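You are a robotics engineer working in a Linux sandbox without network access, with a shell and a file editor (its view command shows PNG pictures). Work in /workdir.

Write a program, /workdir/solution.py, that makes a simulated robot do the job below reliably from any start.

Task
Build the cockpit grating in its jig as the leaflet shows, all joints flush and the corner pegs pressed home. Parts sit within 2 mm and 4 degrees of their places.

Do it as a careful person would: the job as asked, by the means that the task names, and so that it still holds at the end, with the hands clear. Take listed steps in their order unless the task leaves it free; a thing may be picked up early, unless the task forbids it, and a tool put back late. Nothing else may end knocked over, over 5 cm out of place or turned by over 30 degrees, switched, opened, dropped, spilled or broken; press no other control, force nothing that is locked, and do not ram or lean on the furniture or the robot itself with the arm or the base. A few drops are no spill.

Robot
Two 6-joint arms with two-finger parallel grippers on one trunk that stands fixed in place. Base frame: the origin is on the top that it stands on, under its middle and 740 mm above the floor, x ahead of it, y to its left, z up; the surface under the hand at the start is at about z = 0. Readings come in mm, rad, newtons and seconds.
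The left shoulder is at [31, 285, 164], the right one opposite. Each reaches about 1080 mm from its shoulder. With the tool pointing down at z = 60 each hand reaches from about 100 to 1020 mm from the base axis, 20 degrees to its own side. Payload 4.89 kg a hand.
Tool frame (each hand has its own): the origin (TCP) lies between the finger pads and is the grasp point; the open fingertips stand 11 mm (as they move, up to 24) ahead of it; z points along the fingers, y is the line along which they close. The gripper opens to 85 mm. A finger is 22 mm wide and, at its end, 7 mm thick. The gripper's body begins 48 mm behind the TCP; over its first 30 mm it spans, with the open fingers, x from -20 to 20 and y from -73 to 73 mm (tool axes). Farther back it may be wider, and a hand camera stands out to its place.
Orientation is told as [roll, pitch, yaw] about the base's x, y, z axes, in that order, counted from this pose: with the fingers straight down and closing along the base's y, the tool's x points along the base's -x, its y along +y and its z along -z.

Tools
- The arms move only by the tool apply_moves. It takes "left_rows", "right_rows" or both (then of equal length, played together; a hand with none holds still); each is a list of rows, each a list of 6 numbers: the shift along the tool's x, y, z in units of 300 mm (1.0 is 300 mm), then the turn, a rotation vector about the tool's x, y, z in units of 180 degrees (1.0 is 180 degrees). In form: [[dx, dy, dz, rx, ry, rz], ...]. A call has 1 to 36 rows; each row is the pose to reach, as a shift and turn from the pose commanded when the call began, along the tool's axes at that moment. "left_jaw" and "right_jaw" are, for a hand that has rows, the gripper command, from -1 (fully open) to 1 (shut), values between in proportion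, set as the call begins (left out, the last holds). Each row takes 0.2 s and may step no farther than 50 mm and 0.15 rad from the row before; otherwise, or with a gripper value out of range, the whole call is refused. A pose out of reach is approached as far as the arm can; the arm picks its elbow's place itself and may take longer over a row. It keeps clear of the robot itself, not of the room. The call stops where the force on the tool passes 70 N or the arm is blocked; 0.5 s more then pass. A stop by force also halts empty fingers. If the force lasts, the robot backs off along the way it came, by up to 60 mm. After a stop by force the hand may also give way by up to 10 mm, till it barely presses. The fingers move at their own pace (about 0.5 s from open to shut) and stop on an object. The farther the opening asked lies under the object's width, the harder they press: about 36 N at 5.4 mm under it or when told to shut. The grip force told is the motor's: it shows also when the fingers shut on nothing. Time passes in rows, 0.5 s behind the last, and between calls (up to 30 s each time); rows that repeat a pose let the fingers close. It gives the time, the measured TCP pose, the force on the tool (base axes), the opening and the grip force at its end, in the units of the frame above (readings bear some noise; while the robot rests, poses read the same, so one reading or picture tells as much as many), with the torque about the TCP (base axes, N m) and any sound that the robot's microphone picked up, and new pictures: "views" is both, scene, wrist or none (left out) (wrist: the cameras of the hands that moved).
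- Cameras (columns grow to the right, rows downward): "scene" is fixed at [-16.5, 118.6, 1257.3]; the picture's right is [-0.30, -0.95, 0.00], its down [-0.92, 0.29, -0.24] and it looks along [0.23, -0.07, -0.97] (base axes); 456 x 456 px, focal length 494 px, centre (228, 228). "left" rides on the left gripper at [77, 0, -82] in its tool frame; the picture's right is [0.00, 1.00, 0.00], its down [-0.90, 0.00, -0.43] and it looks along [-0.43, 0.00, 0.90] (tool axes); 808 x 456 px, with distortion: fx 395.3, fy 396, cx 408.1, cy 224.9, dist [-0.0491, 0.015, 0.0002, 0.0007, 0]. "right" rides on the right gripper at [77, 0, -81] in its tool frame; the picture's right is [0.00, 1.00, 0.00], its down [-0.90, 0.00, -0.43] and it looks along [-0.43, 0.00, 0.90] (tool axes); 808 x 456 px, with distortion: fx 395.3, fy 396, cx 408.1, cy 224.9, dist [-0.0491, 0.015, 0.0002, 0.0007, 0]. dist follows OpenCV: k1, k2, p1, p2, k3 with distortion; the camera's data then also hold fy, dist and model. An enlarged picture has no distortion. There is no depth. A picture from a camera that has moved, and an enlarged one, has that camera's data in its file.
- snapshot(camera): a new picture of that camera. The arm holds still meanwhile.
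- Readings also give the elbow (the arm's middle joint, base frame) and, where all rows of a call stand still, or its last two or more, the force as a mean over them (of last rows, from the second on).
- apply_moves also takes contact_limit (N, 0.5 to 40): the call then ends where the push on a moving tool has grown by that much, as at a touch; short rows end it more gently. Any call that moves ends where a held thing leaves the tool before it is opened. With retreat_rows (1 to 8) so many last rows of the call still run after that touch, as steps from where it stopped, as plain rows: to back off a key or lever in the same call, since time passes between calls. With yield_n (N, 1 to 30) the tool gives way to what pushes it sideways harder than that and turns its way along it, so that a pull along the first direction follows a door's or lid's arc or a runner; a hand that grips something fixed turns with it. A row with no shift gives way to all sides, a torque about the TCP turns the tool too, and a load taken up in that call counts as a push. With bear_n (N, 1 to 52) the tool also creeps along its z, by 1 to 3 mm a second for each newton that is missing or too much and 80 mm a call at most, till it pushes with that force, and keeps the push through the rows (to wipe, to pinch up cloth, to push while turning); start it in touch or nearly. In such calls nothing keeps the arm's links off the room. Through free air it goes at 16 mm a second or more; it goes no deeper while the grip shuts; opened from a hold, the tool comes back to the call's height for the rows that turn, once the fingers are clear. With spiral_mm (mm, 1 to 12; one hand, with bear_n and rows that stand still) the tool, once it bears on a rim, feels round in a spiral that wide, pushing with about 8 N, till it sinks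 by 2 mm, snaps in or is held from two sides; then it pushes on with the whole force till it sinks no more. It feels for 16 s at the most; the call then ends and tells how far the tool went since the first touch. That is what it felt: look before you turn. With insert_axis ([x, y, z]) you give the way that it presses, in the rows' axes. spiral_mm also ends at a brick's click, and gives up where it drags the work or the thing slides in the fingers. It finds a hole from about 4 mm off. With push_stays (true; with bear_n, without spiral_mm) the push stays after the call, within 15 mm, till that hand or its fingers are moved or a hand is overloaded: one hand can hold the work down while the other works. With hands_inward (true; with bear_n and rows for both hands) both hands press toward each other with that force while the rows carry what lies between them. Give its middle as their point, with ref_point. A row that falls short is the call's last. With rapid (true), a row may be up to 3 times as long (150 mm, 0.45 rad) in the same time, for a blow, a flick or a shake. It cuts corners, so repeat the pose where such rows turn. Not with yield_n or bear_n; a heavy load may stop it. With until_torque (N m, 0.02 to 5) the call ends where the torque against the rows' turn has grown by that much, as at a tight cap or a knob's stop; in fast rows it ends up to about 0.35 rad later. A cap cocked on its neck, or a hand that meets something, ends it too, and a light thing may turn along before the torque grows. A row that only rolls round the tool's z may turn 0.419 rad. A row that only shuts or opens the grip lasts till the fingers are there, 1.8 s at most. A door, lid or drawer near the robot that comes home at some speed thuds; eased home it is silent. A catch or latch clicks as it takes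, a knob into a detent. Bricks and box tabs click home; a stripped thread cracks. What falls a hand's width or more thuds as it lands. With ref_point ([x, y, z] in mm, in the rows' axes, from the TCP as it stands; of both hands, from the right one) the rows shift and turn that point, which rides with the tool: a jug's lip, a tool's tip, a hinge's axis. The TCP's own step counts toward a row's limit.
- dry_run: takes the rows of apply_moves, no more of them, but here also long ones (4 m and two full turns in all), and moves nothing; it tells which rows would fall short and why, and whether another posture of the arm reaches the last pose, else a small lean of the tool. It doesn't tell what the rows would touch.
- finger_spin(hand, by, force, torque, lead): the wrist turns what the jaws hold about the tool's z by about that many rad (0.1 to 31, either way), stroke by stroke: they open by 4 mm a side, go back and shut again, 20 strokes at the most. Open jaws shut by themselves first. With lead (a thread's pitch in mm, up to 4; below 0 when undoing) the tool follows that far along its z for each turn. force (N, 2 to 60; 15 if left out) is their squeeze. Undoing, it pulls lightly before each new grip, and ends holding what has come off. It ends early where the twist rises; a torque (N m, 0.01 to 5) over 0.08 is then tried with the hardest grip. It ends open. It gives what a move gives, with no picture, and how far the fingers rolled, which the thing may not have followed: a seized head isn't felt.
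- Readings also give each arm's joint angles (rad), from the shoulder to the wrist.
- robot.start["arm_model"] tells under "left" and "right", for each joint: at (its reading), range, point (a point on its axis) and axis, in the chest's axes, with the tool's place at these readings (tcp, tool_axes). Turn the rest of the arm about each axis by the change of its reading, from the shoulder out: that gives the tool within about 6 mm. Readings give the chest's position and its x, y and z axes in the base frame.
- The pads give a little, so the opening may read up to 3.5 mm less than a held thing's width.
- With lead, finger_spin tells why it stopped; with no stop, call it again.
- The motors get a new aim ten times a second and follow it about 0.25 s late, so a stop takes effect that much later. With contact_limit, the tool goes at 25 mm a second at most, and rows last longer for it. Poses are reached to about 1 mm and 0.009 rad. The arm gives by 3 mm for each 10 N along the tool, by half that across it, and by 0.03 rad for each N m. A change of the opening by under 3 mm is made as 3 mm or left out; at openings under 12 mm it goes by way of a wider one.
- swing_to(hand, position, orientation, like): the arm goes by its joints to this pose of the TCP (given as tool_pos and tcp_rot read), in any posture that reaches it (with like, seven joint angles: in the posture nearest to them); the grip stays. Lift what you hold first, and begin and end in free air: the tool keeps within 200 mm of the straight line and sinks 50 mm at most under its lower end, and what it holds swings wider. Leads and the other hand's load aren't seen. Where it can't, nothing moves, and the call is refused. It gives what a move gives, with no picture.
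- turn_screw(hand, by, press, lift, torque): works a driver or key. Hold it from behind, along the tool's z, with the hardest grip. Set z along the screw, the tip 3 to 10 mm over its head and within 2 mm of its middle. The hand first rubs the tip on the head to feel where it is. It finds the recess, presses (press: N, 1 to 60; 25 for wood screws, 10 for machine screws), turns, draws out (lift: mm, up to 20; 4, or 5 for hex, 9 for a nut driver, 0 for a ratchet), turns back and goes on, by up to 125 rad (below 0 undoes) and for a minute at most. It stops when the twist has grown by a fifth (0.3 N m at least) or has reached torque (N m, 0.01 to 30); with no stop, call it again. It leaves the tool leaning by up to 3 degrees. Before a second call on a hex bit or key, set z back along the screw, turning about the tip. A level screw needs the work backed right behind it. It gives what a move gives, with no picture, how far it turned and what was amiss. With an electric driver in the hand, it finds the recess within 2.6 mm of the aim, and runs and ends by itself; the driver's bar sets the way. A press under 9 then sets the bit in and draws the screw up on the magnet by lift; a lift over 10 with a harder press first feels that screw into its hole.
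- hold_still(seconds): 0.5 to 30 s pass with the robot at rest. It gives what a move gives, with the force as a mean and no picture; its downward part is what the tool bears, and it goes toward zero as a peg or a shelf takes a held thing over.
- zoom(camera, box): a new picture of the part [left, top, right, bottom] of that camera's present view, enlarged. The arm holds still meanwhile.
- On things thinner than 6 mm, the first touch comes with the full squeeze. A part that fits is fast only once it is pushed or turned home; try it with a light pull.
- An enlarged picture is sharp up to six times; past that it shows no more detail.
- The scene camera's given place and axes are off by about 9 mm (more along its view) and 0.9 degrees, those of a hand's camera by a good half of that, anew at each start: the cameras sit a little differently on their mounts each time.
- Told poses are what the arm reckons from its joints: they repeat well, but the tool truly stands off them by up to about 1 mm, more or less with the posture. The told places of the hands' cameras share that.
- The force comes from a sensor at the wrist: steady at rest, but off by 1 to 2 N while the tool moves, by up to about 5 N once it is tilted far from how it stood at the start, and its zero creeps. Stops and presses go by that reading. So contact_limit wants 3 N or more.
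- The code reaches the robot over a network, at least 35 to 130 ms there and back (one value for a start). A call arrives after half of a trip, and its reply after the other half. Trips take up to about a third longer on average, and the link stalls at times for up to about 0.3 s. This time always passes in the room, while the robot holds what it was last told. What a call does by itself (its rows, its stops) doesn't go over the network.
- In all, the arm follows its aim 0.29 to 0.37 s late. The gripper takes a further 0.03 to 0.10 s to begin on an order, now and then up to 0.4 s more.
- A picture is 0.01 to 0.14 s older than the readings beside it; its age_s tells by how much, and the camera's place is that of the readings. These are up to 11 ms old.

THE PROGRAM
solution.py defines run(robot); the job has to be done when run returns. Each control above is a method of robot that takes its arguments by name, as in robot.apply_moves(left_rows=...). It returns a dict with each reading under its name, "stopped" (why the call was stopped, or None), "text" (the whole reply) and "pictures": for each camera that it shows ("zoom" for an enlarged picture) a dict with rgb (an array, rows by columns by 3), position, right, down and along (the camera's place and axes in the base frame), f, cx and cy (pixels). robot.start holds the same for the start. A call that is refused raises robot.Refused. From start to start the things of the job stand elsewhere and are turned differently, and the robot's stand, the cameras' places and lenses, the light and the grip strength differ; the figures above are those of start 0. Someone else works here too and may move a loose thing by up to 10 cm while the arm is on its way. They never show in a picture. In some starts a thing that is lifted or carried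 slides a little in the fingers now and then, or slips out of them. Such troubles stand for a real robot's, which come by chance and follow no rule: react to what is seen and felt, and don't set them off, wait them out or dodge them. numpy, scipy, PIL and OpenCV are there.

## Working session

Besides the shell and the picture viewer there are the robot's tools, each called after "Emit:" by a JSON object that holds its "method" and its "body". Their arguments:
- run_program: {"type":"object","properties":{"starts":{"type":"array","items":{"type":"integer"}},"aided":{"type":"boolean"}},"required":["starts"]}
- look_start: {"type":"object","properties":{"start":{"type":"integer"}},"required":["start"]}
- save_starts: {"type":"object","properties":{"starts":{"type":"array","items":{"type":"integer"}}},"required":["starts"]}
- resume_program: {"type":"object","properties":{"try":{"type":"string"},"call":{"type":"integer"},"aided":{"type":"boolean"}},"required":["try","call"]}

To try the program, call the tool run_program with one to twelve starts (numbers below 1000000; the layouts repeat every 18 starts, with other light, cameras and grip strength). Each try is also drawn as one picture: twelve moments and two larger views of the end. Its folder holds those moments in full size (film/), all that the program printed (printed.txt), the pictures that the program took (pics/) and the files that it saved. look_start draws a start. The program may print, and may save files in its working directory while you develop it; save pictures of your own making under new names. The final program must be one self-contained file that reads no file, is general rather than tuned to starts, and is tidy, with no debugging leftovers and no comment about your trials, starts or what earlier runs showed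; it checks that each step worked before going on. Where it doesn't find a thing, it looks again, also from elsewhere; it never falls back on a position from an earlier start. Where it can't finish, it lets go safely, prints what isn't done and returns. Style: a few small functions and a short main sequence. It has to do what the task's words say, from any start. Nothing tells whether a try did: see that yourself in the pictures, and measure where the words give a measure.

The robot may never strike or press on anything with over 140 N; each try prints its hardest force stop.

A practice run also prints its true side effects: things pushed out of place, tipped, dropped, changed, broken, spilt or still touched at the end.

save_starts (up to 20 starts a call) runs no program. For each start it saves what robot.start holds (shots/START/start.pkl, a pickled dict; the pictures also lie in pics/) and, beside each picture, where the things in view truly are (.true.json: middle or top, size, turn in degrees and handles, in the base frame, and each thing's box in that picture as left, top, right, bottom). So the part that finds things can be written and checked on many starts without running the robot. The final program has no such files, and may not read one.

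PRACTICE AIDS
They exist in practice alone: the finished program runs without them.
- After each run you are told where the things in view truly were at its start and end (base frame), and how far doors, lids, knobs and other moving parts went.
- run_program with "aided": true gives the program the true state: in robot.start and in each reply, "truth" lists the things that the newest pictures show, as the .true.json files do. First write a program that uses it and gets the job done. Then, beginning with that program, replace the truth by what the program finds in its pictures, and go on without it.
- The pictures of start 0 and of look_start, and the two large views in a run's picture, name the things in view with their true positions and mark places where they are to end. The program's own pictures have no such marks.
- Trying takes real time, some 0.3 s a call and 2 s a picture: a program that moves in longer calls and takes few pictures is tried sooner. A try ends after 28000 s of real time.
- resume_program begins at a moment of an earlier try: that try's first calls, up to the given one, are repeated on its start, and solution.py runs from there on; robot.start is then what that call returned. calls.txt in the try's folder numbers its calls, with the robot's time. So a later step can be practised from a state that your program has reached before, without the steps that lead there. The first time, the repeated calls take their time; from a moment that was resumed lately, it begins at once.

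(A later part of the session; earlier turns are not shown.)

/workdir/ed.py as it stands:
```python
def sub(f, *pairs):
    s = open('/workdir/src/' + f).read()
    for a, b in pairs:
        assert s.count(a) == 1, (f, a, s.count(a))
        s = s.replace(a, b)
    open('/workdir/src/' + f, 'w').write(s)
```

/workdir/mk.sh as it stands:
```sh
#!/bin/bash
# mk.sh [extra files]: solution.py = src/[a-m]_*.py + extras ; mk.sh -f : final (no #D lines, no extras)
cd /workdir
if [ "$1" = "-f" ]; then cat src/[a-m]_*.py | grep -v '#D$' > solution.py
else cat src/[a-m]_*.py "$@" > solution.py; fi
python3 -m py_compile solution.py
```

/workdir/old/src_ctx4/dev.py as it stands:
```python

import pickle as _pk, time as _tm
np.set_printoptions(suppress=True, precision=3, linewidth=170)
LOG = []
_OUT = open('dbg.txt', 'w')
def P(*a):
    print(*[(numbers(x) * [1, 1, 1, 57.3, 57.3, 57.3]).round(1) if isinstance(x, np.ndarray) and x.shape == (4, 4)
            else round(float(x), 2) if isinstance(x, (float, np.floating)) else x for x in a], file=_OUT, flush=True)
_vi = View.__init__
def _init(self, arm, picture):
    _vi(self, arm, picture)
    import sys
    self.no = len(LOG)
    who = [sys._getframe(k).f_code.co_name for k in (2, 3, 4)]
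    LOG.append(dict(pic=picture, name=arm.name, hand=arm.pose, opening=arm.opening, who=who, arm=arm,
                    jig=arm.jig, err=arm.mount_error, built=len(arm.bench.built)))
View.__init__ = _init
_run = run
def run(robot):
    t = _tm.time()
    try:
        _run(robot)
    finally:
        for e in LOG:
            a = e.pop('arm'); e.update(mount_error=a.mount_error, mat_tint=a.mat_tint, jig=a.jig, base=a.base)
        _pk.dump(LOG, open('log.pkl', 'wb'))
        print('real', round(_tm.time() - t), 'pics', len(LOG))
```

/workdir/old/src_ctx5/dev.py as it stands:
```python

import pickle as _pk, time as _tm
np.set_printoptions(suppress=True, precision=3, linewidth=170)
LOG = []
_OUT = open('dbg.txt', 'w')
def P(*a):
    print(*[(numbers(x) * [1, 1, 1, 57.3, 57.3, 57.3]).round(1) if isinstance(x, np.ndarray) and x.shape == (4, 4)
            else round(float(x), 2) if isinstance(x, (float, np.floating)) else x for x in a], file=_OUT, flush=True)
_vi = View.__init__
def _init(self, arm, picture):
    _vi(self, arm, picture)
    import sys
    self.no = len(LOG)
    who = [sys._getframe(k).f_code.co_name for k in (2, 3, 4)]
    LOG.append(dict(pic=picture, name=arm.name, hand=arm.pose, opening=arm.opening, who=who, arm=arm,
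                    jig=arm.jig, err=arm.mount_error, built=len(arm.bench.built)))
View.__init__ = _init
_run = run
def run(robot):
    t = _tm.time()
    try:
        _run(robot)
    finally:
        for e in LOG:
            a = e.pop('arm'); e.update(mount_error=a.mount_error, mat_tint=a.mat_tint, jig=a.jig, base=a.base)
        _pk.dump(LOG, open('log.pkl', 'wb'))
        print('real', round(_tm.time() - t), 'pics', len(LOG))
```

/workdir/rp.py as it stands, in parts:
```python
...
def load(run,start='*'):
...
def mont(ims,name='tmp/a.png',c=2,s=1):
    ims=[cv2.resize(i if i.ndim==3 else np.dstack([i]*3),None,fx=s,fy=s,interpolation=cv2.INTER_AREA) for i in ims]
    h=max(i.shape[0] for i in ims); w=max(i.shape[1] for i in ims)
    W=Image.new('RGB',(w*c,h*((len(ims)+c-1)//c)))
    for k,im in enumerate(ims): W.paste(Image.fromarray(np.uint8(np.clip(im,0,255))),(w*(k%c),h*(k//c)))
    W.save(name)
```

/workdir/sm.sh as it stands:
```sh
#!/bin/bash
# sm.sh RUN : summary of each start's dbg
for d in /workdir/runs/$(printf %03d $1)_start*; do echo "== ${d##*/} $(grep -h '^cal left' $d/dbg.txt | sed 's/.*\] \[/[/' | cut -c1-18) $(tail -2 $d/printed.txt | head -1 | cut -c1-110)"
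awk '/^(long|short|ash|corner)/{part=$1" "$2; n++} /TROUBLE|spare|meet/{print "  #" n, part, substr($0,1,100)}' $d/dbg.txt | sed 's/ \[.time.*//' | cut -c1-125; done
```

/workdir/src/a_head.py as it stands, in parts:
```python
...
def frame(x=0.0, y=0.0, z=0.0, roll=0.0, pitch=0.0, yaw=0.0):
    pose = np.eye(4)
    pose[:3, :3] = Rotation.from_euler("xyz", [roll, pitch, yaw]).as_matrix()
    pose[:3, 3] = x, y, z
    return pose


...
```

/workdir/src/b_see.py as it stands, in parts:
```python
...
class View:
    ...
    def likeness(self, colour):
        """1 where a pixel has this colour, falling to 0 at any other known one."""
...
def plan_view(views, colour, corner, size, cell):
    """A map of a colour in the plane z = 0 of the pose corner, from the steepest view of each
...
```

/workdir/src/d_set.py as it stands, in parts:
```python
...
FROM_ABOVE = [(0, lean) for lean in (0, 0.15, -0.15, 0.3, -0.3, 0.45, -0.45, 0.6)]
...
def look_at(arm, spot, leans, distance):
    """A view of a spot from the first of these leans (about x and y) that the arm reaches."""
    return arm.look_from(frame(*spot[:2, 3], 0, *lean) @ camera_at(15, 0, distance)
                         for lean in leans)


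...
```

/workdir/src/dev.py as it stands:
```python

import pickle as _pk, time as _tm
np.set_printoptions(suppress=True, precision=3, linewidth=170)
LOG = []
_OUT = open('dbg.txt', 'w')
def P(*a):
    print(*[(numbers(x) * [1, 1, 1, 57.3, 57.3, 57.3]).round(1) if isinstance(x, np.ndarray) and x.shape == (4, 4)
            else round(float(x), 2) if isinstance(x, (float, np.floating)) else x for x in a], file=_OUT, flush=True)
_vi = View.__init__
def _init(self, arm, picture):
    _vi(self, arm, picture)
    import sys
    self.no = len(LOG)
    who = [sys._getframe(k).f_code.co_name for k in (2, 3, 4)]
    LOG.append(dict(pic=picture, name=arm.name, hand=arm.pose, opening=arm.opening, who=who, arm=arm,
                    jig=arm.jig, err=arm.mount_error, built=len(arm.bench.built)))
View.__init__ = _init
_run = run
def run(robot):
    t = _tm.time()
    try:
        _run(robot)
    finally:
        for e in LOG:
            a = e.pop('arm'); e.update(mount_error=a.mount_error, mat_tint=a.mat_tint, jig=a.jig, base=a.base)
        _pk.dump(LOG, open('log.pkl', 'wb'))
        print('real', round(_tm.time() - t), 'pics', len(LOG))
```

```bash
cd /workdir && python3 - <<'E'
from ed import sub
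sub('dev.py', ('''        _run(robot)
    finally:''','''        _run(robot)
        a = [e['arm'] for e in LOG if e['name'] == 'right'][0]
        with suppress(Trouble): look_at(a, a.jig, FROM_ABOVE, 330)
    finally:'''))
E
./mk.sh src/dev.py; ./sm.sh 46
```

```text
== 046_start0 [394.02  50.66  15 The grating is built.
  #3 long batten   dry left  row 4 (row 4: the arm would meet the robot's body; short by 119.0 mm and 0.0 rad; anothe
  #4 long batten   dry left  row 4 (row 4: the arm would meet the robot's body; short by 17.0 mm and 0.0 rad; no clea
  #5 long batten   dry left  row 4 (row 4: the arm would meet the robot's body; short by 88.0 mm and 0.0 rad; no clea
  #9 short batten   dry right : row 2, 3 (row 2: the arm would meet the robot's body; short by 6.0 mm and 0.017 rad; n
  #12 ash batten   dry right : row 3, 4 (row 3: the arm would meet the robot's body; short by 13.0 mm and 0.052 rad; 
  #12 ash batten   dry right : row 6 (row 6: the arm would meet the robot's body; short by 18.0 mm and 0.0 rad; no cl
  #12 ash batten   dry left  row 11, 12 (row 11: the arm would meet the other arm; short by 58.0 mm and 0.017 rad; no
  #12 ash batten   dry right : row 6, 7 (row 6: the arm would meet the robot's body; short by 37.0 mm and 0.087 rad; 
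  #13 corner peg  meet [ 395.2 -215.4  115.3   -0.1  -45.    90. ] [ 395.  -170.8  131.4  -45.     0.1    0.1] [ 1.3 
  #14 corner peg  meet [ 394.6 -215.8  114.9   -0.4  -45.    90.3] [ 394.2 -170.7  130.3  -44.9   -0.4   -0.2] [ 1.6 
  #15 corner peg  meet [ 394.8 -216.5  114.9    0.2  -45.2   89.8] [ 394.7 -171.5  130.6  -44.8    0.1    0.2] [ 1.5 
  #16 corner peg  meet [ 394.9 -216.   114.3   -0.1  -45.    90. ] [ 394.6 -170.5  129.8  -45.     0.1   -0.1] [ 1.6 
== 046_start1 [394.22  99.5   15 The grating is built.
  #2 long frame   dry left  row 4 (row 4: the arm would meet the robot's body; short by 12.0 mm and 0.0 rad; no clea
  #7 short frame  spare (array([-570]), array([310]))
  #11 ash batten   dry right : row 4 (row 4: the arm would meet the robot's body; short by 8.0 mm and 0.0 rad; no cle
  #13 corner peg  meet [ 394.5 -166.4  115.4    0.3  -44.8   89.8] [ 395.  -121.6  130.5  -45.4    0.2   -0. ] [-2.4 
  #14 corner peg  meet [ 394.9 -166.3  114.9   -0.4  -45.    90.4] [ 395.8 -123.7  130.7  -44.8   -0.4    0.3] [-1.7 
  #15 corner peg  meet [ 395.2 -165.7  115.5   -0.1  -45.1   90.2] [ 396.4 -122.8  130.4  -44.7   -0.3    0.6] [-2.2 
  #16 corner peg  meet [ 395.7 -165.9  114.7    0.   -44.8   89.7] [ 394.8 -122.8  130.7  -45.3    0.    -0.4] [-2.1 
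== 046_start17 [ 395.61 -150.36   The grating is built.
  #5 long batten   dry left  row 4 (row 4: the arm would meet the robot's body; short by 20.0 mm and 0.0 rad; no clea
  #7 short frame   dry right : row 2, 3 (row 2: the arm would meet the robot's body; short by 43.0 mm and 0.175 rad; 
  #11 ash batten   dry right : row 3 (row 3: the arm would meet the robot's body; short by 134.0 mm and 0.0 rad; no c
  #12 ash batten   dry right : row 4 (row 4: the arm would meet the robot's body; short by 19.0 mm and 0.0 rad; no cl
  #13 corner peg  meet [395.2  64.9 116.1  -0.3 -45.1  90. ] [395.6 107.6 131.6 -45.3  -0.5  -0.1] [ 1.2 -0.6 -0.7]
  #14 corner peg  meet [396.3  65.1 114.6  -0.2 -44.8  89.8] [397.3 107.1 129.7 -45.3  -0.1  -0.4] [ 1.4 -0.3 -0.9]
  #15 corner peg  spare (array([-570]), array([60]))
  #15 corner peg  meet [395.7 114.6 115.6   0.4 -45.  -90.3] [395.7  73.  129.1  44.8  -0.3   0.2] [ 4.6 -1.  -0.9]
  #16 corner peg TROUBLE it is no longer where it was seen 98
  #16 corner peg  meet [395.   65.  115.1  -0.2 -45.3  90.2] [395.7 107.1 129.7 -44.7   0.   -0.2] [ 1.8 -0.4 -0.5]
== 046_start2 [394.32  50.2   15 The grating is built.
  #3 long batten   dry left  row 4 (row 4: the arm would meet the robot's body; short by 140.0 mm and 0.0 rad; anothe
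  #9 short batten   dry right : row 4 (row 4: the arm would meet the robot's body; short by 11.0 mm and 0.0 rad; no cl
  #12 ash batten   dry right : row 4 (row 4: the arm would meet the robot's body; short by 67.0 mm and 0.0 rad; no cl
  #13 corner peg  meet [ 394.  -215.4  114.2   -0.2  -44.7   90.3] [ 394.3 -171.8  130.3  -45.5   -0.2    0.2] [ 0.  
  #14 corner peg  meet [ 395.2 -214.8  115.7   -0.   -44.9   89.8] [ 395.6 -170.9  130.7  -45.2   -0.1   -0.3] [-0.4 
  #15 corner peg   dry right : row 2, 3, 4, 5 (row 2: the arm would meet the robot's body; short by 32.0 mm and 0.367
  #15 corner peg   dry right : row 2, 3, 4 (row 2: the arm would meet the robot's body; short by 16.0 mm and 0.209 ra
  #15 corner peg   dry left  row 11 (row 11: the arm would meet the robot's body; short by 18.0 mm and 0.0 rad; no cl
  #15 corner peg   dry left  row 11 (row 11: the arm would meet the robot's body; short by 63.0 mm and 0.0 rad; no cl
  #15 corner peg  spare (array([-370]), array([265]))
  #15 corner peg   dry right : row 4, 5 (row 4: the arm would meet the robot's body; short by 24.0 mm and 0.017 rad; 
  #15 corner peg   dry right : row 4, 5 (row 4: the arm would meet the robot's body; short by 33.0 mm and 0.017 rad; 
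  #15 corner peg   dry right : row 4, 5 (row 4: the arm would meet the robot's body; short by 14.0 mm and 0.0 rad; no
  #15 corner peg   dry right : row 4, 5 (row 4: the arm would meet the robot's body; short by 47.0 mm and 0.122 rad; 
  #15 corner peg   dry right : row 4, 5 (row 4: the arm would meet the robot's body; short by 43.0 mm and 0.105 rad; 
  #15 corner peg   dry right : row 7, 8 (row 7: the arm would meet the robot's body; short by 32.0 mm and 0.157 rad; 
  #15 corner peg   dry right : row 7, 8 (row 7: the arm would meet the robot's body; short by 20.0 mm and 0.105 rad; 
  #15 corner peg   dry right : row 7, 8 (row 7: the arm would meet the robot's body; short by 43.0 mm and 0.192 rad; 
  #15 corner peg   dry right : row 4, 5 (row 4: the arm would meet the robot's body; short by 45.0 mm and 0.105 rad; 
  #15 corner peg   dry right : row 4, 5 (row 4: the arm would meet the robot's body; short by 50.0 mm and 0.122 rad; 
  #15 corner peg   dry right : row 4, 5 (row 4: the arm would meet the robot's body; short by 46.0 mm and 0.122 rad; 
  #15 corner peg   dry right : row 4, 5 (row 4: the arm would meet the robot's body; short by 41.0 mm and 0.105 rad; 
  #15 corner peg  meet [ 393.8 -165.   114.3   -0.1  -44.8  -90. ] [ 393.2 -209.1  129.8   45.3   -0.1    0.1] [ 0.1 
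  #16 corner peg  meet [ 393.1 -214.4  114.5   -0.1  -44.8   90. ] [ 391.9 -170.7  129.5  -45.3   -0.2   -0.2] [ 0.4 
== 046_start3 [395.61 249.01  14 The grating is built.
  #1 long frame   dry left  row 3, 4 (row 3: the arm would meet the robot's body; short by 20.0 mm and 0.052 rad; no
  #2 long frame   dry left  row 3, 4 (row 3: the arm would meet the robot's body; short by 11.0 mm and 0.017 rad; no
  #6 short frame   dry left  row 3, 4 (row 3: the arm would meet the robot's body; short by 76.0 mm and 0.07 rad; no 
  #6 short frame   dry right : row 11, 12 (row 11: the arm would meet the other arm; short by 119.0 mm and 0.087 rad;
  #6 short frame   dry left  row 2, 3 (row 2: the arm would meet the robot's body; short by 24.0 mm and 0.087 rad; no
  #6 short frame  spare (array([-275]), array([460]))
  #11 ash batten   dry right : row 4 (row 4: the arm would meet the robot's body; short by 4.0 mm and 0.0 rad; no cle
  #13 corner peg  meet [396.4 -15.9 115.4   0.2 -45.1  89.7] [396.1  27.  130.9 -45.    0.3  -0.4] [ 2.  -2.3  2.8]
  #14 corner peg  meet [396.3  34.9 115.7   0.  -44.9 -90.1] [397.8  -8.9 130.7  45.3   0.1  -0. ] [-2.  -0.7  0. ]
  #15 corner peg  meet [395.2  33.2 115.8   0.2 -45.  -90.1] [397.   -8.5 130.1  44.9  -0.2   0.1] [-2.  -1.2 -0.6]
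  #16 corner peg  meet [396.7 -15.7 115.4   0.3 -44.9  89.8] [396.3  27.6 131.3 -45.   -0.1  -0. ] [ 2.1 -2.2  3.3]
  #16 corner peg TROUBLE the left arm was held up: stopped in row 4 (left hand): the held thing left the tool; the co
  #16 corner peg  meet [395.9 -15.1 115.1  -0.2 -45.   90.1] [396.9  27.3 130.5 -44.8   0.1  -0.1] [ 2.1 -2.1  3.1]
== 046_start8 [344.99  99.16  15 The grating is built.
  #1 long frame   dry left  row 4 (row 4: the arm would meet the robot's body; short by 111.0 mm and 0.0 rad; no cle
  #2 long frame   dry left  row 3, 4 (row 3: the arm would meet the robot's body; short by 19.0 mm and 0.052 rad; no
  #2 long frame   dry left  row 3, 4 (row 3: the arm would meet the robot's body; short by 38.0 mm and 0.07 rad; no 
  #2 long frame   dry right : row 12 (row 12: the arm would meet the other arm; short by 84.0 mm and 0.0 rad; anothe
  #2 long frame   dry left  row 6, 7 (row 6: the arm would meet the robot's body; short by 58.0 mm and 0.157 rad; no
  #2 long frame   dry left  row 6, 7 (row 6: the arm would meet the robot's body; short by 81.0 mm and 0.087 rad; no
  #2 long frame   dry right : row 11, 12 (row 11: the arm would meet the other arm; short by 34.0 mm and 0.017 rad; 
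  #2 long frame   dry right : row 11, 12 (row 11: the arm would meet the other arm; short by 31.0 mm and 0.105 rad; 
  #2 long frame   dry right : row 11, 12 (row 11: the arm would meet the other arm; short by 45.0 mm and 0.035 rad; 
  #4 long batten TROUBLE the fingers did not close on it 32
  #5 long batten   dry left  row 4 (row 4: the arm would meet the robot's body; short by 163.0 mm and 0.0 rad; anothe
  #8 short batten   dry right : row 4 (row 4: the arm would meet the robot's body; short by 84.0 mm and 0.0 rad; no cl
  #8 short batten   dry right : row 4, 5, 6, 7 (row 4: the arm would meet the robot's body; short by 3.0 mm and 0.07 r
  #12 ash batten   dry right : row 4 (row 4: the arm would meet the robot's body; short by 92.0 mm and 0.0 rad; no cl
  #13 corner peg  meet [ 345.7 -165.4  115.1    0.1  -45.1   90.1] [ 344.5 -122.6  131.   -44.8    0.     0.2] [-1.6 
  #14 corner peg   dry right : row 5 (row 5: the arm would meet the robot's body; short by 22.0 mm and 0.0 rad; no cl
  #14 corner peg   dry right : row 5 (row 5: the arm would meet the robot's body; short by 16.0 mm and 0.0 rad; no cl
  #14 corner peg  spare (array([-330]), array([310]))
  #14 corner peg   dry right : row 4 (row 4: the arm would meet the robot's body; short by 21.0 mm and 0.0 rad; no cl
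  #14 corner peg   dry right : row 4 (row 4: the arm would meet the robot's body; short by 27.0 mm and 0.0 rad; no cl
  #14 corner peg   dry right : row 4 (row 4: the arm would meet the robot's body; short by 12.0 mm and 0.0 rad; no cl
  #14 corner peg   dry right : row 4 (row 4: the arm would meet the robot's body; short by 21.0 mm and 0.0 rad; no cl
  #14 corner peg   dry right : row 6 (row 6: the arm would meet the robot's body; short by 21.0 mm and 0.0 rad; no cl
  #14 corner peg   dry right : row 6 (row 6: the arm would meet the robot's body; short by 21.0 mm and 0.0 rad; no cl
  #14 corner peg   dry right : row 6 (row 6: the arm would meet the robot's body; short by 27.0 mm and 0.0 rad; no cl
  #14 corner peg   dry right : row 6 (row 6: the arm would meet the robot's body; short by 12.0 mm and 0.0 rad; no cl
  #14 corner peg   dry right : row 4 (row 4: the arm would meet the robot's body; short by 22.0 mm and 0.0 rad; no cl
  #14 corner peg   dry right : row 4 (row 4: the arm would meet the robot's body; short by 18.0 mm and 0.0 rad; no cl
  #14 corner peg   dry right : row 6 (row 6: the arm would meet the robot's body; short by 18.0 mm and 0.0 rad; no cl
  #14 corner peg   dry right : row 6 (row 6: the arm would meet the robot's body; short by 22.0 mm and 0.0 rad; no cl
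  #14 corner peg   dry right : row 8 (row 8: the arm would meet the robot's body; short by 19.0 mm and 0.0 rad; no cl
  #14 corner peg  meet [ 344.6 -115.7  113.1    0.1  -44.9  -90. ] [ 344.9 -160.6  129.8   45.3   -0.2    0. ] [-3.6 
  #15 corner peg   dry right : row 4 (row 4: the arm would meet the robot's body; short by 37.0 mm and 0.0 rad; no cl
  #15 corner peg   dry right : row 6 (row 6: the arm would meet the robot's body; short by 18.0 mm and 0.0 rad; no cl
  #15 corner peg  meet [ 344.6 -116.1  115.2    0.   -44.8  -89.9] [ 345.2 -159.1  129.7   45.2   -0.1    0.1] [-4.  
  #16 corner peg  meet [ 345.6 -165.8  114.5    0.3  -45.1   89.9] [ 344.5 -122.6  130.9  -45.1    0.2    0.1] [-1.5 
```

Emit:
{"method": "run_program", "body": {"starts": [4,5,6,7,9,10,11,12]}}

```text
start 4: the program crashed; ended at 147 s after 84 calls; force stops 0; side effects: none; picture: runs/047_start4/film.png
truly, at the start (base frame, mm): long frame rail middle [381.0, 59.0, 10.0], turned 9.0 degrees; long frame rail middle [427.0, 222.0, 10.0], turned 4.0 degrees; long batten middle [332.0, 143.0, 10.0], turned -5.0 degrees; long batten middle [374.0, 347.0, 10.0], turned 6.0 degrees; long batten middle [400.0, 279.0, 10.0], turned 3.0 degrees; short frame rail middle [190.0, -69.0, 10.0], turned -142.0 degrees; short frame rail middle [130.0, -258.0, 10.0], turned -170.0 degrees; short batten middle [287.0, -352.0, 10.0], turned -22.0 degrees; ash batten middle [317.0, -465.0, 10.0], turned 12.0 degrees; short batten middle [561.0, -327.0, 10.0], turned 95.0 degrees; ash batten middle [253.0, -549.0, 10.0], turned -4.0 degrees; short batten middle [207.0, -671.0, 10.0], turned 11.0 degrees; corner peg middle [455.0, -328.0, 5.0], turned 135.0 degrees; corner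 peg middle [454.0, -440.0, 5.0], turned 12.0 degrees; corner peg middle [437.0, -372.0, 5.0], turned -93.0 degrees; corner peg middle [330.0, -610.0, 5.0], turned 67.0 degrees
truly, at the end (base frame, mm): long frame rail middle [381.0, 59.0, 10.0], turned 9.0 degrees; long frame rail middle [427.0, 222.0, 10.0], turned 4.0 degrees; long batten middle [332.0, 143.0, 10.0], turned -5.0 degrees; long batten middle [374.0, 347.0, 10.0], turned 6.0 degrees; long batten middle [400.0, 279.0, 10.0], turned 3.0 degrees; short frame rail middle [190.0, -69.0, 10.0], turned -142.0 degrees; short frame rail middle [130.0, -258.0, 10.0], turned -170.0 degrees; short batten middle [287.0, -352.0, 10.0], turned -22.0 degrees; ash batten middle [317.0, -465.0, 10.0], turned 12.0 degrees; short batten middle [561.0, -327.0, 10.0], turned 95.0 degrees; ash batten middle [253.0, -549.0, 10.0], turned -4.0 degrees; short batten middle [207.0, -671.0, 10.0], turned 11.0 degrees; corner peg middle [455.0, -328.0, 5.0], turned 135.0 degrees; corner peg middle [454.0, -440.0, 5.0], turned 12.0 degrees; corner peg middle [437.0, -372.0, 5.0], turned -93.0 degrees; corner peg middle [330.0, -610.0, 5.0], turned 67.0 degrees
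Stopped, as the right arm was held up: stopped in row 9 (right hand): the arm was blocked (hand on something outside); the commanded pose is now the measured one. Not built in: long frame rail, long frame rail, long batten, long batten, long batten, short frame rail, short frame rail, short batten, short batten, short batten, ash batten, ash batten, corner peg, corner peg, corner peg, corner peg.
real 62 pics 24
Traceback (most recent call last):
  File "solution.py", line 1168, in run
    with suppress(Trouble): look_at(a, a.jig, FROM_ABOVE, 330)
                            ~~~~~~~^^^^^^^^^^^^^^^^^^^^^^^^^^^
  File "solution.py", line 669, in look_at
    return arm.look_from(frame(*spot[:2, 3], 0, *lean) @ camera_at(15, 0, distance)
           ~~~~~~~~~~~~~^^^^^^^^^^^^^^^^^^^^^^^^^^^^^^^^^^^^^^^^^^^^^^^^^^^^^^^^^^^
  File "solution.py", line 530, in look_from
    for pose in poses:
                ^^^^^
  File "solution.py", line 669, in <genexpr>
    return arm.look_from(frame(*spot[:2, 3], 0, *lean) @ camera_at(15, 0, distance)
                                ~~~~^^^^^^^
TypeError: 'NoneType' object is not subscriptable

start 5: the program ran to its end; ended at 1191 s after 664 calls; force stops 0; side effects: none; picture: runs/047_start5/film.png
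truly, at the start (base frame, mm): long frame rail middle [306.0, 325.0, 10.0], turned 178.0 degrees; long frame rail middle [293.0, 383.0, 10.0], turned 0.0 degrees; long batten middle [303.0, 469.0, 10.0], turned 11.0 degrees; long batten middle [443.0, 558.0, 10.0], turned -1.0 degrees; long batten middle [361.0, 632.0, 10.0], turned 14.0 degrees; short frame rail middle [239.0, 184.0, 10.0], turned 83.0 degrees; short frame rail middle [295.0, -32.0, 10.0], turned 5.0 degrees; short batten middle [308.0, -83.0, 10.0], turned -1.0 degrees; ash batten middle [332.0, -151.0, 10.0], turned -6.0 degrees; short batten middle [298.0, -205.0, 10.0], turned 3.0 degrees; ash batten middle [330.0, -247.0, 10.0], turned 0.0 degrees; short batten middle [356.0, -289.0, 10.0], turned 5.0 degrees; corner peg middle [566.0, -205.0, 5.0], turned -87.0 degrees; corner peg middle [565.0, 42.0, 5.0], turned -39.0 degrees; corner peg middle [455.0, -37.0, 5.0], turned -176.0 degrees; leaflet middle [701.0, 118.0, 133.0], turned -87.0 degrees
truly, at the end (base frame, mm): long frame rail middle [310.0, 150.0, 25.0], turned 90.0 degrees; long frame rail middle [480.0, 150.0, 25.0], turned -90.0 degrees; long batten middle [435.0, 150.0, 25.0], turned -90.0 degrees; long batten middle [395.0, 150.0, 25.0], turned -90.0 degrees; long batten middle [355.0, 150.0, 25.0], turned 90.0 degrees; short frame rail middle [395.0, 275.0, 25.0], turned 0.0 degrees; short frame rail middle [396.0, 25.0, 25.0], turned 0.0 degrees; short batten middle [395.0, 230.0, 25.0], turned 0.0 degrees; ash batten middle [395.0, 110.0, 25.0], turned 0.0 degrees; short batten middle [395.0, 150.0, 25.0], turned 0.0 degrees; ash batten middle [395.0, 190.0, 25.0], turned 0.0 degrees; short batten middle [395.0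, 70.0, 25.0], turned 0.0 degrees; corner peg middle [310.0, 25.0, 33.0], turned -82.0 degrees; corner peg middle [310.0, 275.0, 33.0], turned 98.0 degrees; leaflet middle [701.0, 118.0, 133.0], turned -87.0 degrees
The grating is built.
real 480 pics 88

start 6: the program ran to its end; ended at 1370 s after 848 calls; force stops 0; side effects: none; picture: runs/047_start6/film.png
truly, at the start (base frame, mm): long frame rail middle [377.0, 166.0, 10.0], turned -4.0 degrees; long frame rail middle [370.0, 218.0, 10.0], turned 0.0 degrees; long batten middle [353.0, 258.0, 10.0], turned 0.0 degrees; long batten middle [334.0, 442.0, 10.0], turned -7.0 degrees; long batten middle [229.0, 306.0, 10.0], turned -5.0 degrees; short frame rail middle [201.0, -105.0, 10.0], turned -73.0 degrees; short frame rail middle [309.0, -235.0, 10.0], turned -1.0 degrees; short batten middle [297.0, -300.0, 10.0], turned -4.0 degrees; ash batten middle [339.0, -368.0, 10.0], turned -8.0 degrees; short batten middle [488.0, -572.0, 10.0], turned -79.0 degrees; ash batten middle [357.0, -423.0, 10.0], turned -1.0 degrees; short batten middle [299.0, -491.0, 10.0], turned 172.0 degrees; corner peg middle [295.0, -562.0, 5.0], turned -30.0 degrees; corner peg middle [584.0, -324.0, 5.0], turned 74.0 degrees; corner peg middle [439.0, -232.0, 5.0], turned -126.0 degrees; leaflet middle [665.0, -31.0, 133.0], turned -85.0 degrees
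truly, at the end (base frame, mm): long frame rail middle [480.0, -50.0, 25.0], turned 90.0 degrees; long frame rail middle [310.0, -50.0, 25.0], turned -90.0 degrees; long batten middle [355.0, -50.0, 25.0], turned 90.0 degrees; long batten middle [435.0, -50.0, 25.0], turned -90.0 degrees; long batten middle [395.0, -50.0, 25.0], turned -90.0 degrees; short frame rail middle [395.0, -175.0, 25.0], turned 0.0 degrees; short frame rail middle [395.0, 75.0, 25.0], turned 0.0 degrees; short batten middle [395.0, -50.0, 25.0], turned 0.0 degrees; ash batten middle [395.0, -10.0, 25.0], turned 0.0 degrees; short batten middle [395.0, 30.0, 25.0], turned 0.0 degrees; ash batten middle [395.0, -90.0, 25.0], turned 0.0 degrees; short batten middle [395.0, -130.0, 25.0], turned 0.0 degrees; corner peg middle [310.0, 75.0, 33.0], turned -82.0 degrees; corner peg middle [310.0, -175.0, 33.0], turned -100.0 degrees; leaflet middle [665.0, -31.0, 133.0], turned -85.0 degrees
long frame rail: it is no longer where it was seen
corner peg: the left arm was held up: stopped in row 5 (left hand): the held thing left the tool; the commanded pose is now the measured one
The grating is built.
real 594 pics 108

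start 7: the program ran to its end; ended at 1354 s after 738 calls; force stops 1, the hardest at 70 N; side effects: none; picture: runs/047_start7/film.png
truly, at the start (base frame, mm): long frame rail middle [383.0, 607.0, 10.0], turned -6.0 degrees; long batten middle [429.0, 407.0, 10.0], turned 173.0 degrees; corner peg middle [500.0, 87.0, 5.0], turned -127.0 degrees; corner peg middle [465.0, -74.0, 5.0], turned -96.0 degrees; corner peg middle [540.0, -238.0, 5.0], turned 17.0 degrees; corner peg middle [510.0, 19.0, 5.0], turned 30.0 degrees; leaflet middle [647.0, 63.0, 133.0], turned -91.0 degrees; bar clamp middle [670.0, 630.0, 15.0], turned 86.0 degrees
truly, at the end (base frame, mm): long frame rail middle [260.0, 100.0, 25.0], turned -90.0 degrees; long frame rail middle [430.0, 100.0, 25.0], turned -90.0 degrees; long batten middle [385.0, 100.0, 25.0], turned 90.0 degrees; long batten middle [345.0, 100.0, 25.0], turned -90.0 degrees; long batten middle [305.0, 100.0, 25.0], turned 90.0 degrees; short frame rail middle [346.0, -25.0, 25.0], turned 0.0 degrees; short frame rail middle [345.0, 225.0, 25.0], turned 0.0 degrees; short batten middle [345.0, 180.0, 25.0], turned 0.0 degrees; ash batten middle [345.0, 140.0, 25.0], turned 0.0 degrees; short batten middle [345.0, 20.0, 25.0], turned 0.0 degrees; ash batten middle [345.0, 60.0, 25.0], turned 0.0 degrees; short batten middle [345.0, 100.0, 25.0], turned 0.0 degrees; corner peg middle [260.0, 225.0, 33.0], turned 101.0 degrees; corner peg middle [261.0, -25.0, 33.0], turned -91.0 degrees; leaflet middle [647.0, 63.0, 133.0], turned -91.0 degrees
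short batten: it does not go into its place
The grating is built.
real 536 pics 98

start 9: the program ran to its end; ended at 1351 s after 996 calls; force stops 0; side effects: none; picture: runs/047_start9/film.png
truly, at the start (base frame, mm): long frame rail middle [345.0, 138.0, 10.0], turned 12.0 degrees; long frame rail middle [325.0, 220.0, 10.0], turned -1.0 degrees; long batten middle [383.0, 276.0, 10.0], turned -3.0 degrees; long batten middle [272.0, 347.0, 10.0], turned 6.0 degrees; long batten middle [347.0, 465.0, 10.0], turned 179.0 degrees; short frame rail middle [230.0, -84.0, 10.0], turned -71.0 degrees; short frame rail middle [257.0, -244.0, 10.0], turned -4.0 degrees; short batten middle [336.0, -293.0, 10.0], turned -1.0 degrees; ash batten middle [345.0, -350.0, 10.0], turned 0.0 degrees; short batten middle [353.0, -401.0, 10.0], turned -1.0 degrees; ash batten middle [311.0, -447.0, 10.0], turned 178.0 degrees; short batten middle [304.0, -535.0, 10.0], turned 8.0 degrees; corner peg middle [478.0, -557.0, 5.0], turned 138.0 degrees; corner peg middle [607.0, -236.0, 5.0], turned -153.0 degrees; corner peg middle [646.0, -314.0, 5.0], turned 23.0 degrees; leaflet middle [717.0, 7.0, 133.0], turned -89.0 degrees
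truly, at the end (base frame, mm): long frame rail middle [310.0, -50.0, 25.0], turned 90.0 degrees; long frame rail middle [480.0, -50.0, 25.0], turned -90.0 degrees; long batten middle [355.0, -50.0, 25.0], turned -90.0 degrees; long batten middle [435.0, -50.0, 25.0], turned 90.0 degrees; long batten middle [395.0, -50.0, 25.0], turned 90.0 degrees; short frame rail middle [395.0, 75.0, 25.0], turned 0.0 degrees; short frame rail middle [396.0, -175.0, 25.0], turned 0.0 degrees; short batten middle [395.0, -130.0, 25.0], turned 0.0 degrees; ash batten middle [395.0, -90.0, 25.0], turned 0.0 degrees; short batten middle [395.0, -50.0, 25.0], turned 0.0 degrees; ash batten middle [395.0, -10.0, 25.0], turned 0.0 degrees; short batten middle [395.0, 30.0, 25.0], turned 0.0 degrees; corner peg middle [310.0, 75.0, 33.0], turned -97.0 degrees; corner peg middle [310.0, -175.0, 33.0], turned -90.0 degrees; leaflet middle [717.0, 7.0, 133.0], turned -89.0 degrees
long batten: it is no longer where it was seen
corner peg: the left arm was held up: out of reach
The grating is built.
real 591 pics 112

start 10: the program ran to its end; ended at 1528 s after 892 calls; force stops 0; side effects: none; picture: runs/047_start10/film.png
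truly, at the start (base frame, mm): long frame rail middle [338.0, 301.0, 10.0], turned 178.0 degrees; long frame rail middle [300.0, 369.0, 10.0], turned -2.0 degrees; long batten middle [333.0, 429.0, 10.0], turned 2.0 degrees; long batten middle [330.0, 483.0, 10.0], turned 1.0 degrees; long batten middle [149.0, 558.0, 10.0], turned -5.0 degrees; short frame rail middle [155.0, 134.0, 10.0], turned 114.0 degrees; short frame rail middle [280.0, -104.0, 10.0], turned 0.0 degrees; short batten middle [199.0, -144.0, 10.0], turned 0.0 degrees; ash batten middle [263.0, -194.0, 10.0], turned -2.0 degrees; short batten middle [296.0, -251.0, 10.0], turned 4.0 degrees; ash batten middle [285.0, -302.0, 10.0], turned 5.0 degrees; short batten middle [188.0, -463.0, 10.0], turned -105.0 degrees; corner peg middle [344.0, -67.0, 5.0], turned -98.0 degrees; corner peg middle [570.0, -240.0, 5.0], turned -13.0 degrees; corner peg middle [506.0, 81.0, 5.0], turned 75.0 degrees; corner peg middle [388.0, -387.0, 5.0], turned 57.0 degrees
truly, at the end (base frame, mm): long frame rail middle [430.0, 100.0, 25.0], turned 90.0 degrees; long frame rail middle [260.0, 100.0, 25.0], turned -90.0 degrees; long batten middle [305.0, 100.0, 25.0], turned -90.0 degrees; long batten middle [385.0, 100.0, 25.0], turned -90.0 degrees; long batten middle [345.0, 100.0, 25.0], turned -90.0 degrees; short frame rail middle [345.0, 225.0, 25.0], turned 180.0 degrees; short frame rail middle [346.0, -25.0, 25.0], turned 0.0 degrees; short batten middle [345.0, 100.0, 25.0], turned 0.0 degrees; ash batten middle [345.0, 60.0, 25.0], turned 0.0 degrees; short batten middle [345.0, 20.0, 25.0], turned 0.0 degrees; ash batten middle [345.0, 140.0, 25.0], turned 0.0 degrees; short batten middle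 [345.0, 180.0, 25.0], turned 0.0 degrees; corner peg middle [430.0, 225.0, 33.0], turned 122.0 degrees; corner peg middle [261.0, -25.0, 33.0], turned -81.0 degrees; corner peg middle [260.0, 225.0, 33.0], turned -82.0 degrees; leaflet middle [666.0, 133.0, 133.0], turned -89.0 degrees
long batten: it is no longer where it was seen
The grating is built.
real 602 pics 120

start 11: the program ran to its end; ended at 1373 s after 723 calls; force stops 0; side effects: none; picture: runs/047_start11/film.png
truly, at the start (base frame, mm): long frame rail middle [322.0, 245.0, 10.0], turned 0.0 degrees; long frame rail middle [285.0, 323.0, 10.0], turned -2.0 degrees; long batten middle [370.0, 372.0, 10.0], turned 0.0 degrees; long batten middle [349.0, 413.0, 10.0], turned -2.0 degrees; long batten middle [403.0, 576.0, 10.0], turned 144.0 degrees; short frame rail middle [206.0, 74.0, 10.0], turned -63.0 degrees; short frame rail middle [273.0, -139.0, 10.0], turned -14.0 degrees; short batten middle [330.0, -206.0, 10.0], turned 0.0 degrees; ash batten middle [357.0, -247.0, 10.0], turned -1.0 degrees; short batten middle [242.0, -297.0, 10.0], turned -176.0 degrees; ash batten middle [591.0, -304.0, 10.0], turned -98.0 degrees; short batten middle [273.0, -468.0, 10.0], turned 2.0 degrees; corner peg middle [133.0, -132.0, 5.0], turned -38.0 degrees; corner peg middle [274.0, -374.0, 5.0], turned 110.0 degrees; corner peg middle [540.0, 8.0, 5.0], turned -175.0 degrees; corner peg middle [532.0, -129.0, 5.0], turned 67.0 degrees
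truly, at the end (base frame, mm): long frame rail middle [310.0, 50.0, 25.0], turned -90.0 degrees; long frame rail middle [480.0, 50.0, 25.0], turned -90.0 degrees; long batten middle [395.0, 50.0, 25.0], turned 90.0 degrees; long batten middle [355.0, 50.0, 25.0], turned -90.0 degrees; long batten middle [435.0, 50.0, 25.0], turned 90.0 degrees; short frame rail middle [396.0, -75.0, 25.0], turned 0.0 degrees; short frame rail middle [395.0, 175.0, 25.0], turned 0.0 degrees; short batten middle [395.0, 130.0, 25.0], turned 0.0 degrees; ash batten middle [395.0, 90.0, 25.0], turned 0.0 degrees; short batten middle [395.0, -30.0, 25.0], turned 180.0 degrees; ash batten middle [395.0, 10.0, 25.0], turned -180.0 degrees; short batten middle [395.0, 50.0, 25.0], turned 0.0 degrees; corner peg middle [310.0, -75.0, 33.0], turned 97.0 degrees; corner peg middle [311.0, 175.0, 33.0], turned -83.0 degrees; leaflet middle [707.0, 110.0, 133.0], turned -85.0 degrees
short batten: the left arm was held up: stopped in row 5 (left hand): the held thing left the tool; the commanded pose is now the measured one
short batten: the right arm was held up: out of reach
The grating is built.
real 548 pics 93

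start 12: the program ran to its end; ended at 1838 s after 1121 calls; force stops 0; side effects: none; picture: runs/047_start12/film.png
truly, at the start (base frame, mm): long frame rail middle [336.0, 233.0, 10.0], turned -3.0 degrees; long frame rail middle [337.0, 296.0, 10.0], turned 0.0 degrees; long batten middle [360.0, 353.0, 10.0], turned 0.0 degrees; long batten middle [423.0, 415.0, 10.0], turned -180.0 degrees; long batten middle [398.0, 574.0, 10.0], turned 53.0 degrees; short frame rail middle [181.0, 42.0, 10.0], turned 102.0 degrees; short frame rail middle [288.0, -124.0, 10.0], turned -2.0 degrees; short batten middle [254.0, -183.0, 10.0], turned -6.0 degrees; ash batten middle [228.0, -269.0, 10.0], turned 26.0 degrees; short batten middle [502.0, -299.0, 10.0], turned 83.0 degrees; ash batten middle [291.0, -388.0, 10.0], turned -3.0 degrees; short batten middle [367.0, -516.0, 10.0], turned 172.0 degrees; corner peg middle [485.0, -66.0, 5.0], turned -50.0 degrees; corner peg middle [480.0, 112.0, 5.0], turned 138.0 degrees; corner peg middle [468.0, -11.0, 5.0], turned -169.0 degrees; leaflet middle [636.0, 158.0, 133.0], turned -86.0 degrees
truly, at the end (base frame, mm): long frame rail middle [260.0, 50.0, 25.0], turned -90.0 degrees; long frame rail middle [430.0, 50.0, 25.0], turned 90.0 degrees; long batten middle [305.0, 50.0, 25.0], turned -90.0 degrees; long batten middle [385.0, 50.0, 25.0], turned 90.0 degrees; long batten middle [345.0, 50.0, 25.0], turned 90.0 degrees; short frame rail middle [345.0, 175.0, 25.0], turned 180.0 degrees; short frame rail middle [345.0, -75.0, 25.0], turned 0.0 degrees; short batten middle [345.0, 130.0, 25.0], turned 0.0 degrees; ash batten middle [345.0, 90.0, 25.0], turned 0.0 degrees; short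 batten middle [345.0, 50.0, 25.0], turned 180.0 degrees; ash batten middle [345.0, 10.0, 25.0], turned 0.0 degrees; short batten middle [345.0, -30.0, 25.0], turned -180.0 degrees; corner peg middle [260.0, 175.0, 33.0], turned 80.0 degrees; corner peg middle [260.0, -75.0, 33.0], turned -171.0 degrees; leaflet middle [636.0, 158.0, 133.0], turned -86.0 degrees
corner peg: the fingers did not close on it
corner peg: the fingers did not close on it
corner peg: neither arm reaches it
corner peg: the fingers did not close on it
corner peg: it is no longer where it was seen
corner peg: the fingers did not close on it
The grating is built.
real 737 pics 176
```

```bash
cd /workdir && sed -i 's#/TROUBLE|spare|meet/#/TROUBLE|^ spare|^ held/#' sm.sh && cat runs/047_start4/dbg.txt | cut -c1-420 | tail -22
```

```text
 hints jig [ 424. -161.] [357. -19.] [ 727. -200.]
  jig 0.11 609 [14.2  5.8 -1.8 -0.2  0.3 -6.3]
  jig 0.2 647 [ 11.2  -8.3  -4.5   5.2   1.2 -12.1]
  jig 0.07 563 [ 2.6 -5.5 -2.8 -1.   0.8  1.1]
  jig 0.05 590 [-0.6 -0.3 -7.3 -0.1  0.1 -0.5]
  jig 0.11 553 [14.2  6.2 -1.2 -0.1  0.3 -6.3]
  jig 0.24 555 [  5.9  14.9  10.9   3.9   2.  -14.2]
  jig 0.14 617 [15.3  6.4 -1.9  1.1  1.2 -7.5]
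  jig 0.11 547 [12.4  8.5 -3.9 -0.   0.8 -6.3]
  jig 0.04 513 [-18.   -4.2 -13.3   0.3   0.1   0.6]
  jig 0.04 632 [-10.2  -0.5 -11.5   0.4   0.1   0.7]
  jig 0.05 635 [ 8.5 -9.2  3.1  0.  -0.3  1.7]
  jig 0.03 641 [ 3.4  3.7 -7.9 -0.3 -0.2 -2.6]
  jig 0.04 506 [-20.2  -3.   -9.7   0.2  -0.    1.7]
  jig 0.04 615 [-10.   -0.4 -12.2   0.4   0.    0.6]
  jig 0.05 572 [-9.5  1.4 -4.   0.1  0.4 -0.1]
  jig 0.04 585 [-13.9   6.   -8.5   0.1  -0.2   1.2]
  dry right : row 6 (row 6: joint 3 at its end (1 is at the shoulder); short by 13.0 mm and 0.0 rad; no clear posture reaches the last 
  dry right : row 6 (row 6: joint 3 at its end (1 is at the shoulder); short by 21.0 mm and 0.0 rad; no clear posture reaches the last 
TROUBLE LEANT [ 719.4 -153.3  237.2   -0.1   25.4   45.6] ['the right wrist leant on something, up to 229 N']
 held [ 719.4 -153.3  237.2   -0.1   25.4   45.6] [ 772.  -153.8  233.    -0.    25.2   45.8] ["right joints allow a turn about the tool's z of: [3.491, -2.443]", 'the right wrist leant on something, up to 229 N', 'stops so far: 1', 'stopped in row 9 (right hand): the arm was blocked (hand on something outside); the commanded pose is now the measured one']
```

View /workdir/runs/047_start4/film.png

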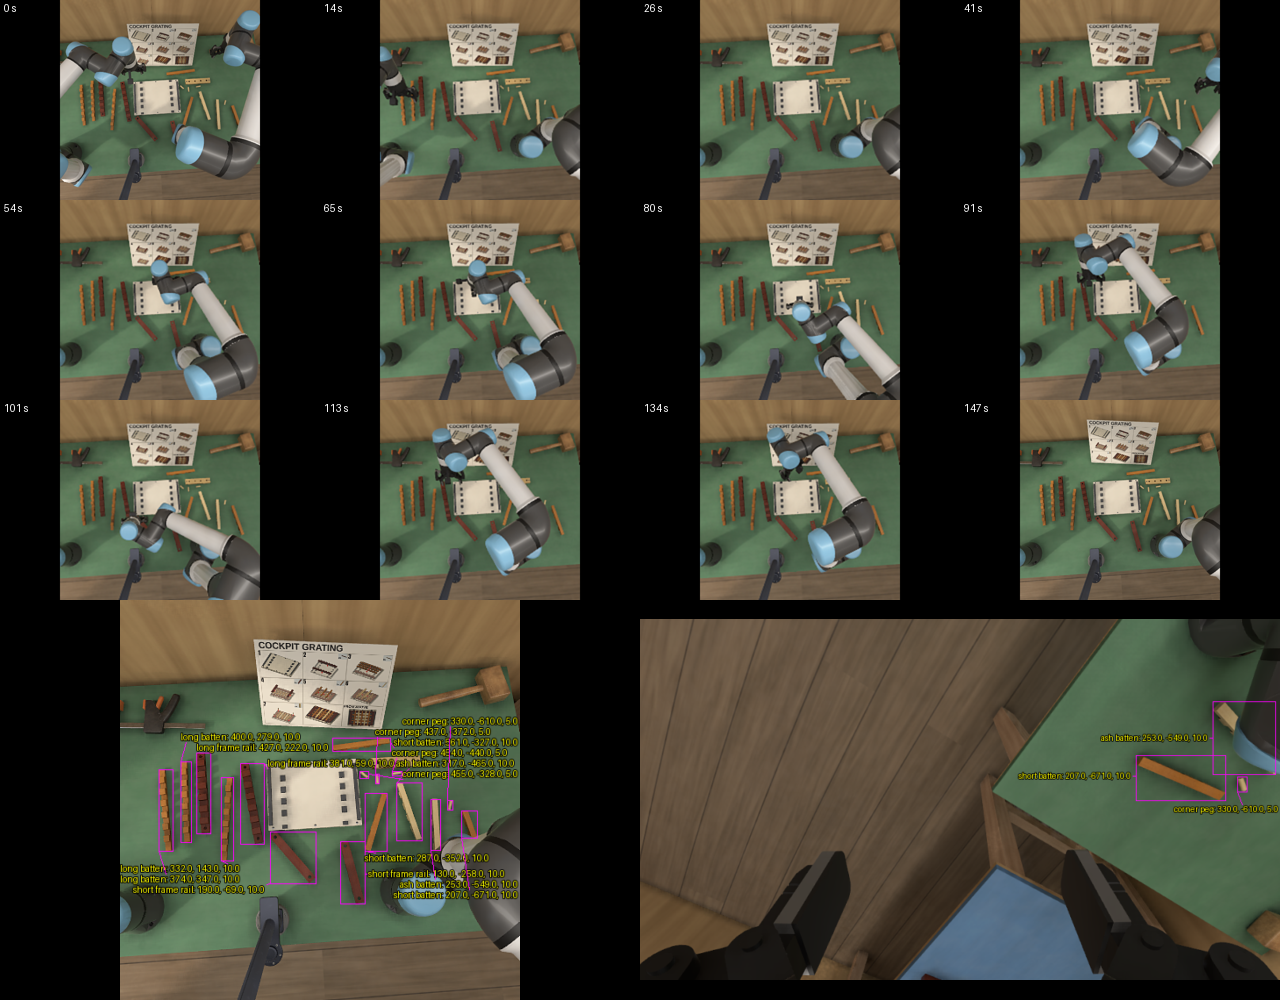

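```bash
cd /workdir && python3 - <<'E'
import pickle
from rp import *
V=load(47,4)
for v in V: v.arm.mount_error=np.eye(4)
print([v.arm.mat_tint for v in V[:8:4]])
corner=frame(30,-890,15)
pl=plan_view(V[:8],'white',corner,(350,890),2)
im=np.nan_to_num(pl,nan=0.2).T[::-1,::-1]*255
mont([V[0].rgb,V[4].rgb,V[5].rgb,V[8].rgb,im,V[5].likeness('white')*255])
E
```

```text
[array([-0.289,  0.271], dtype=float32), array([-0.267,  0.29 ], dtype=float32)]
```

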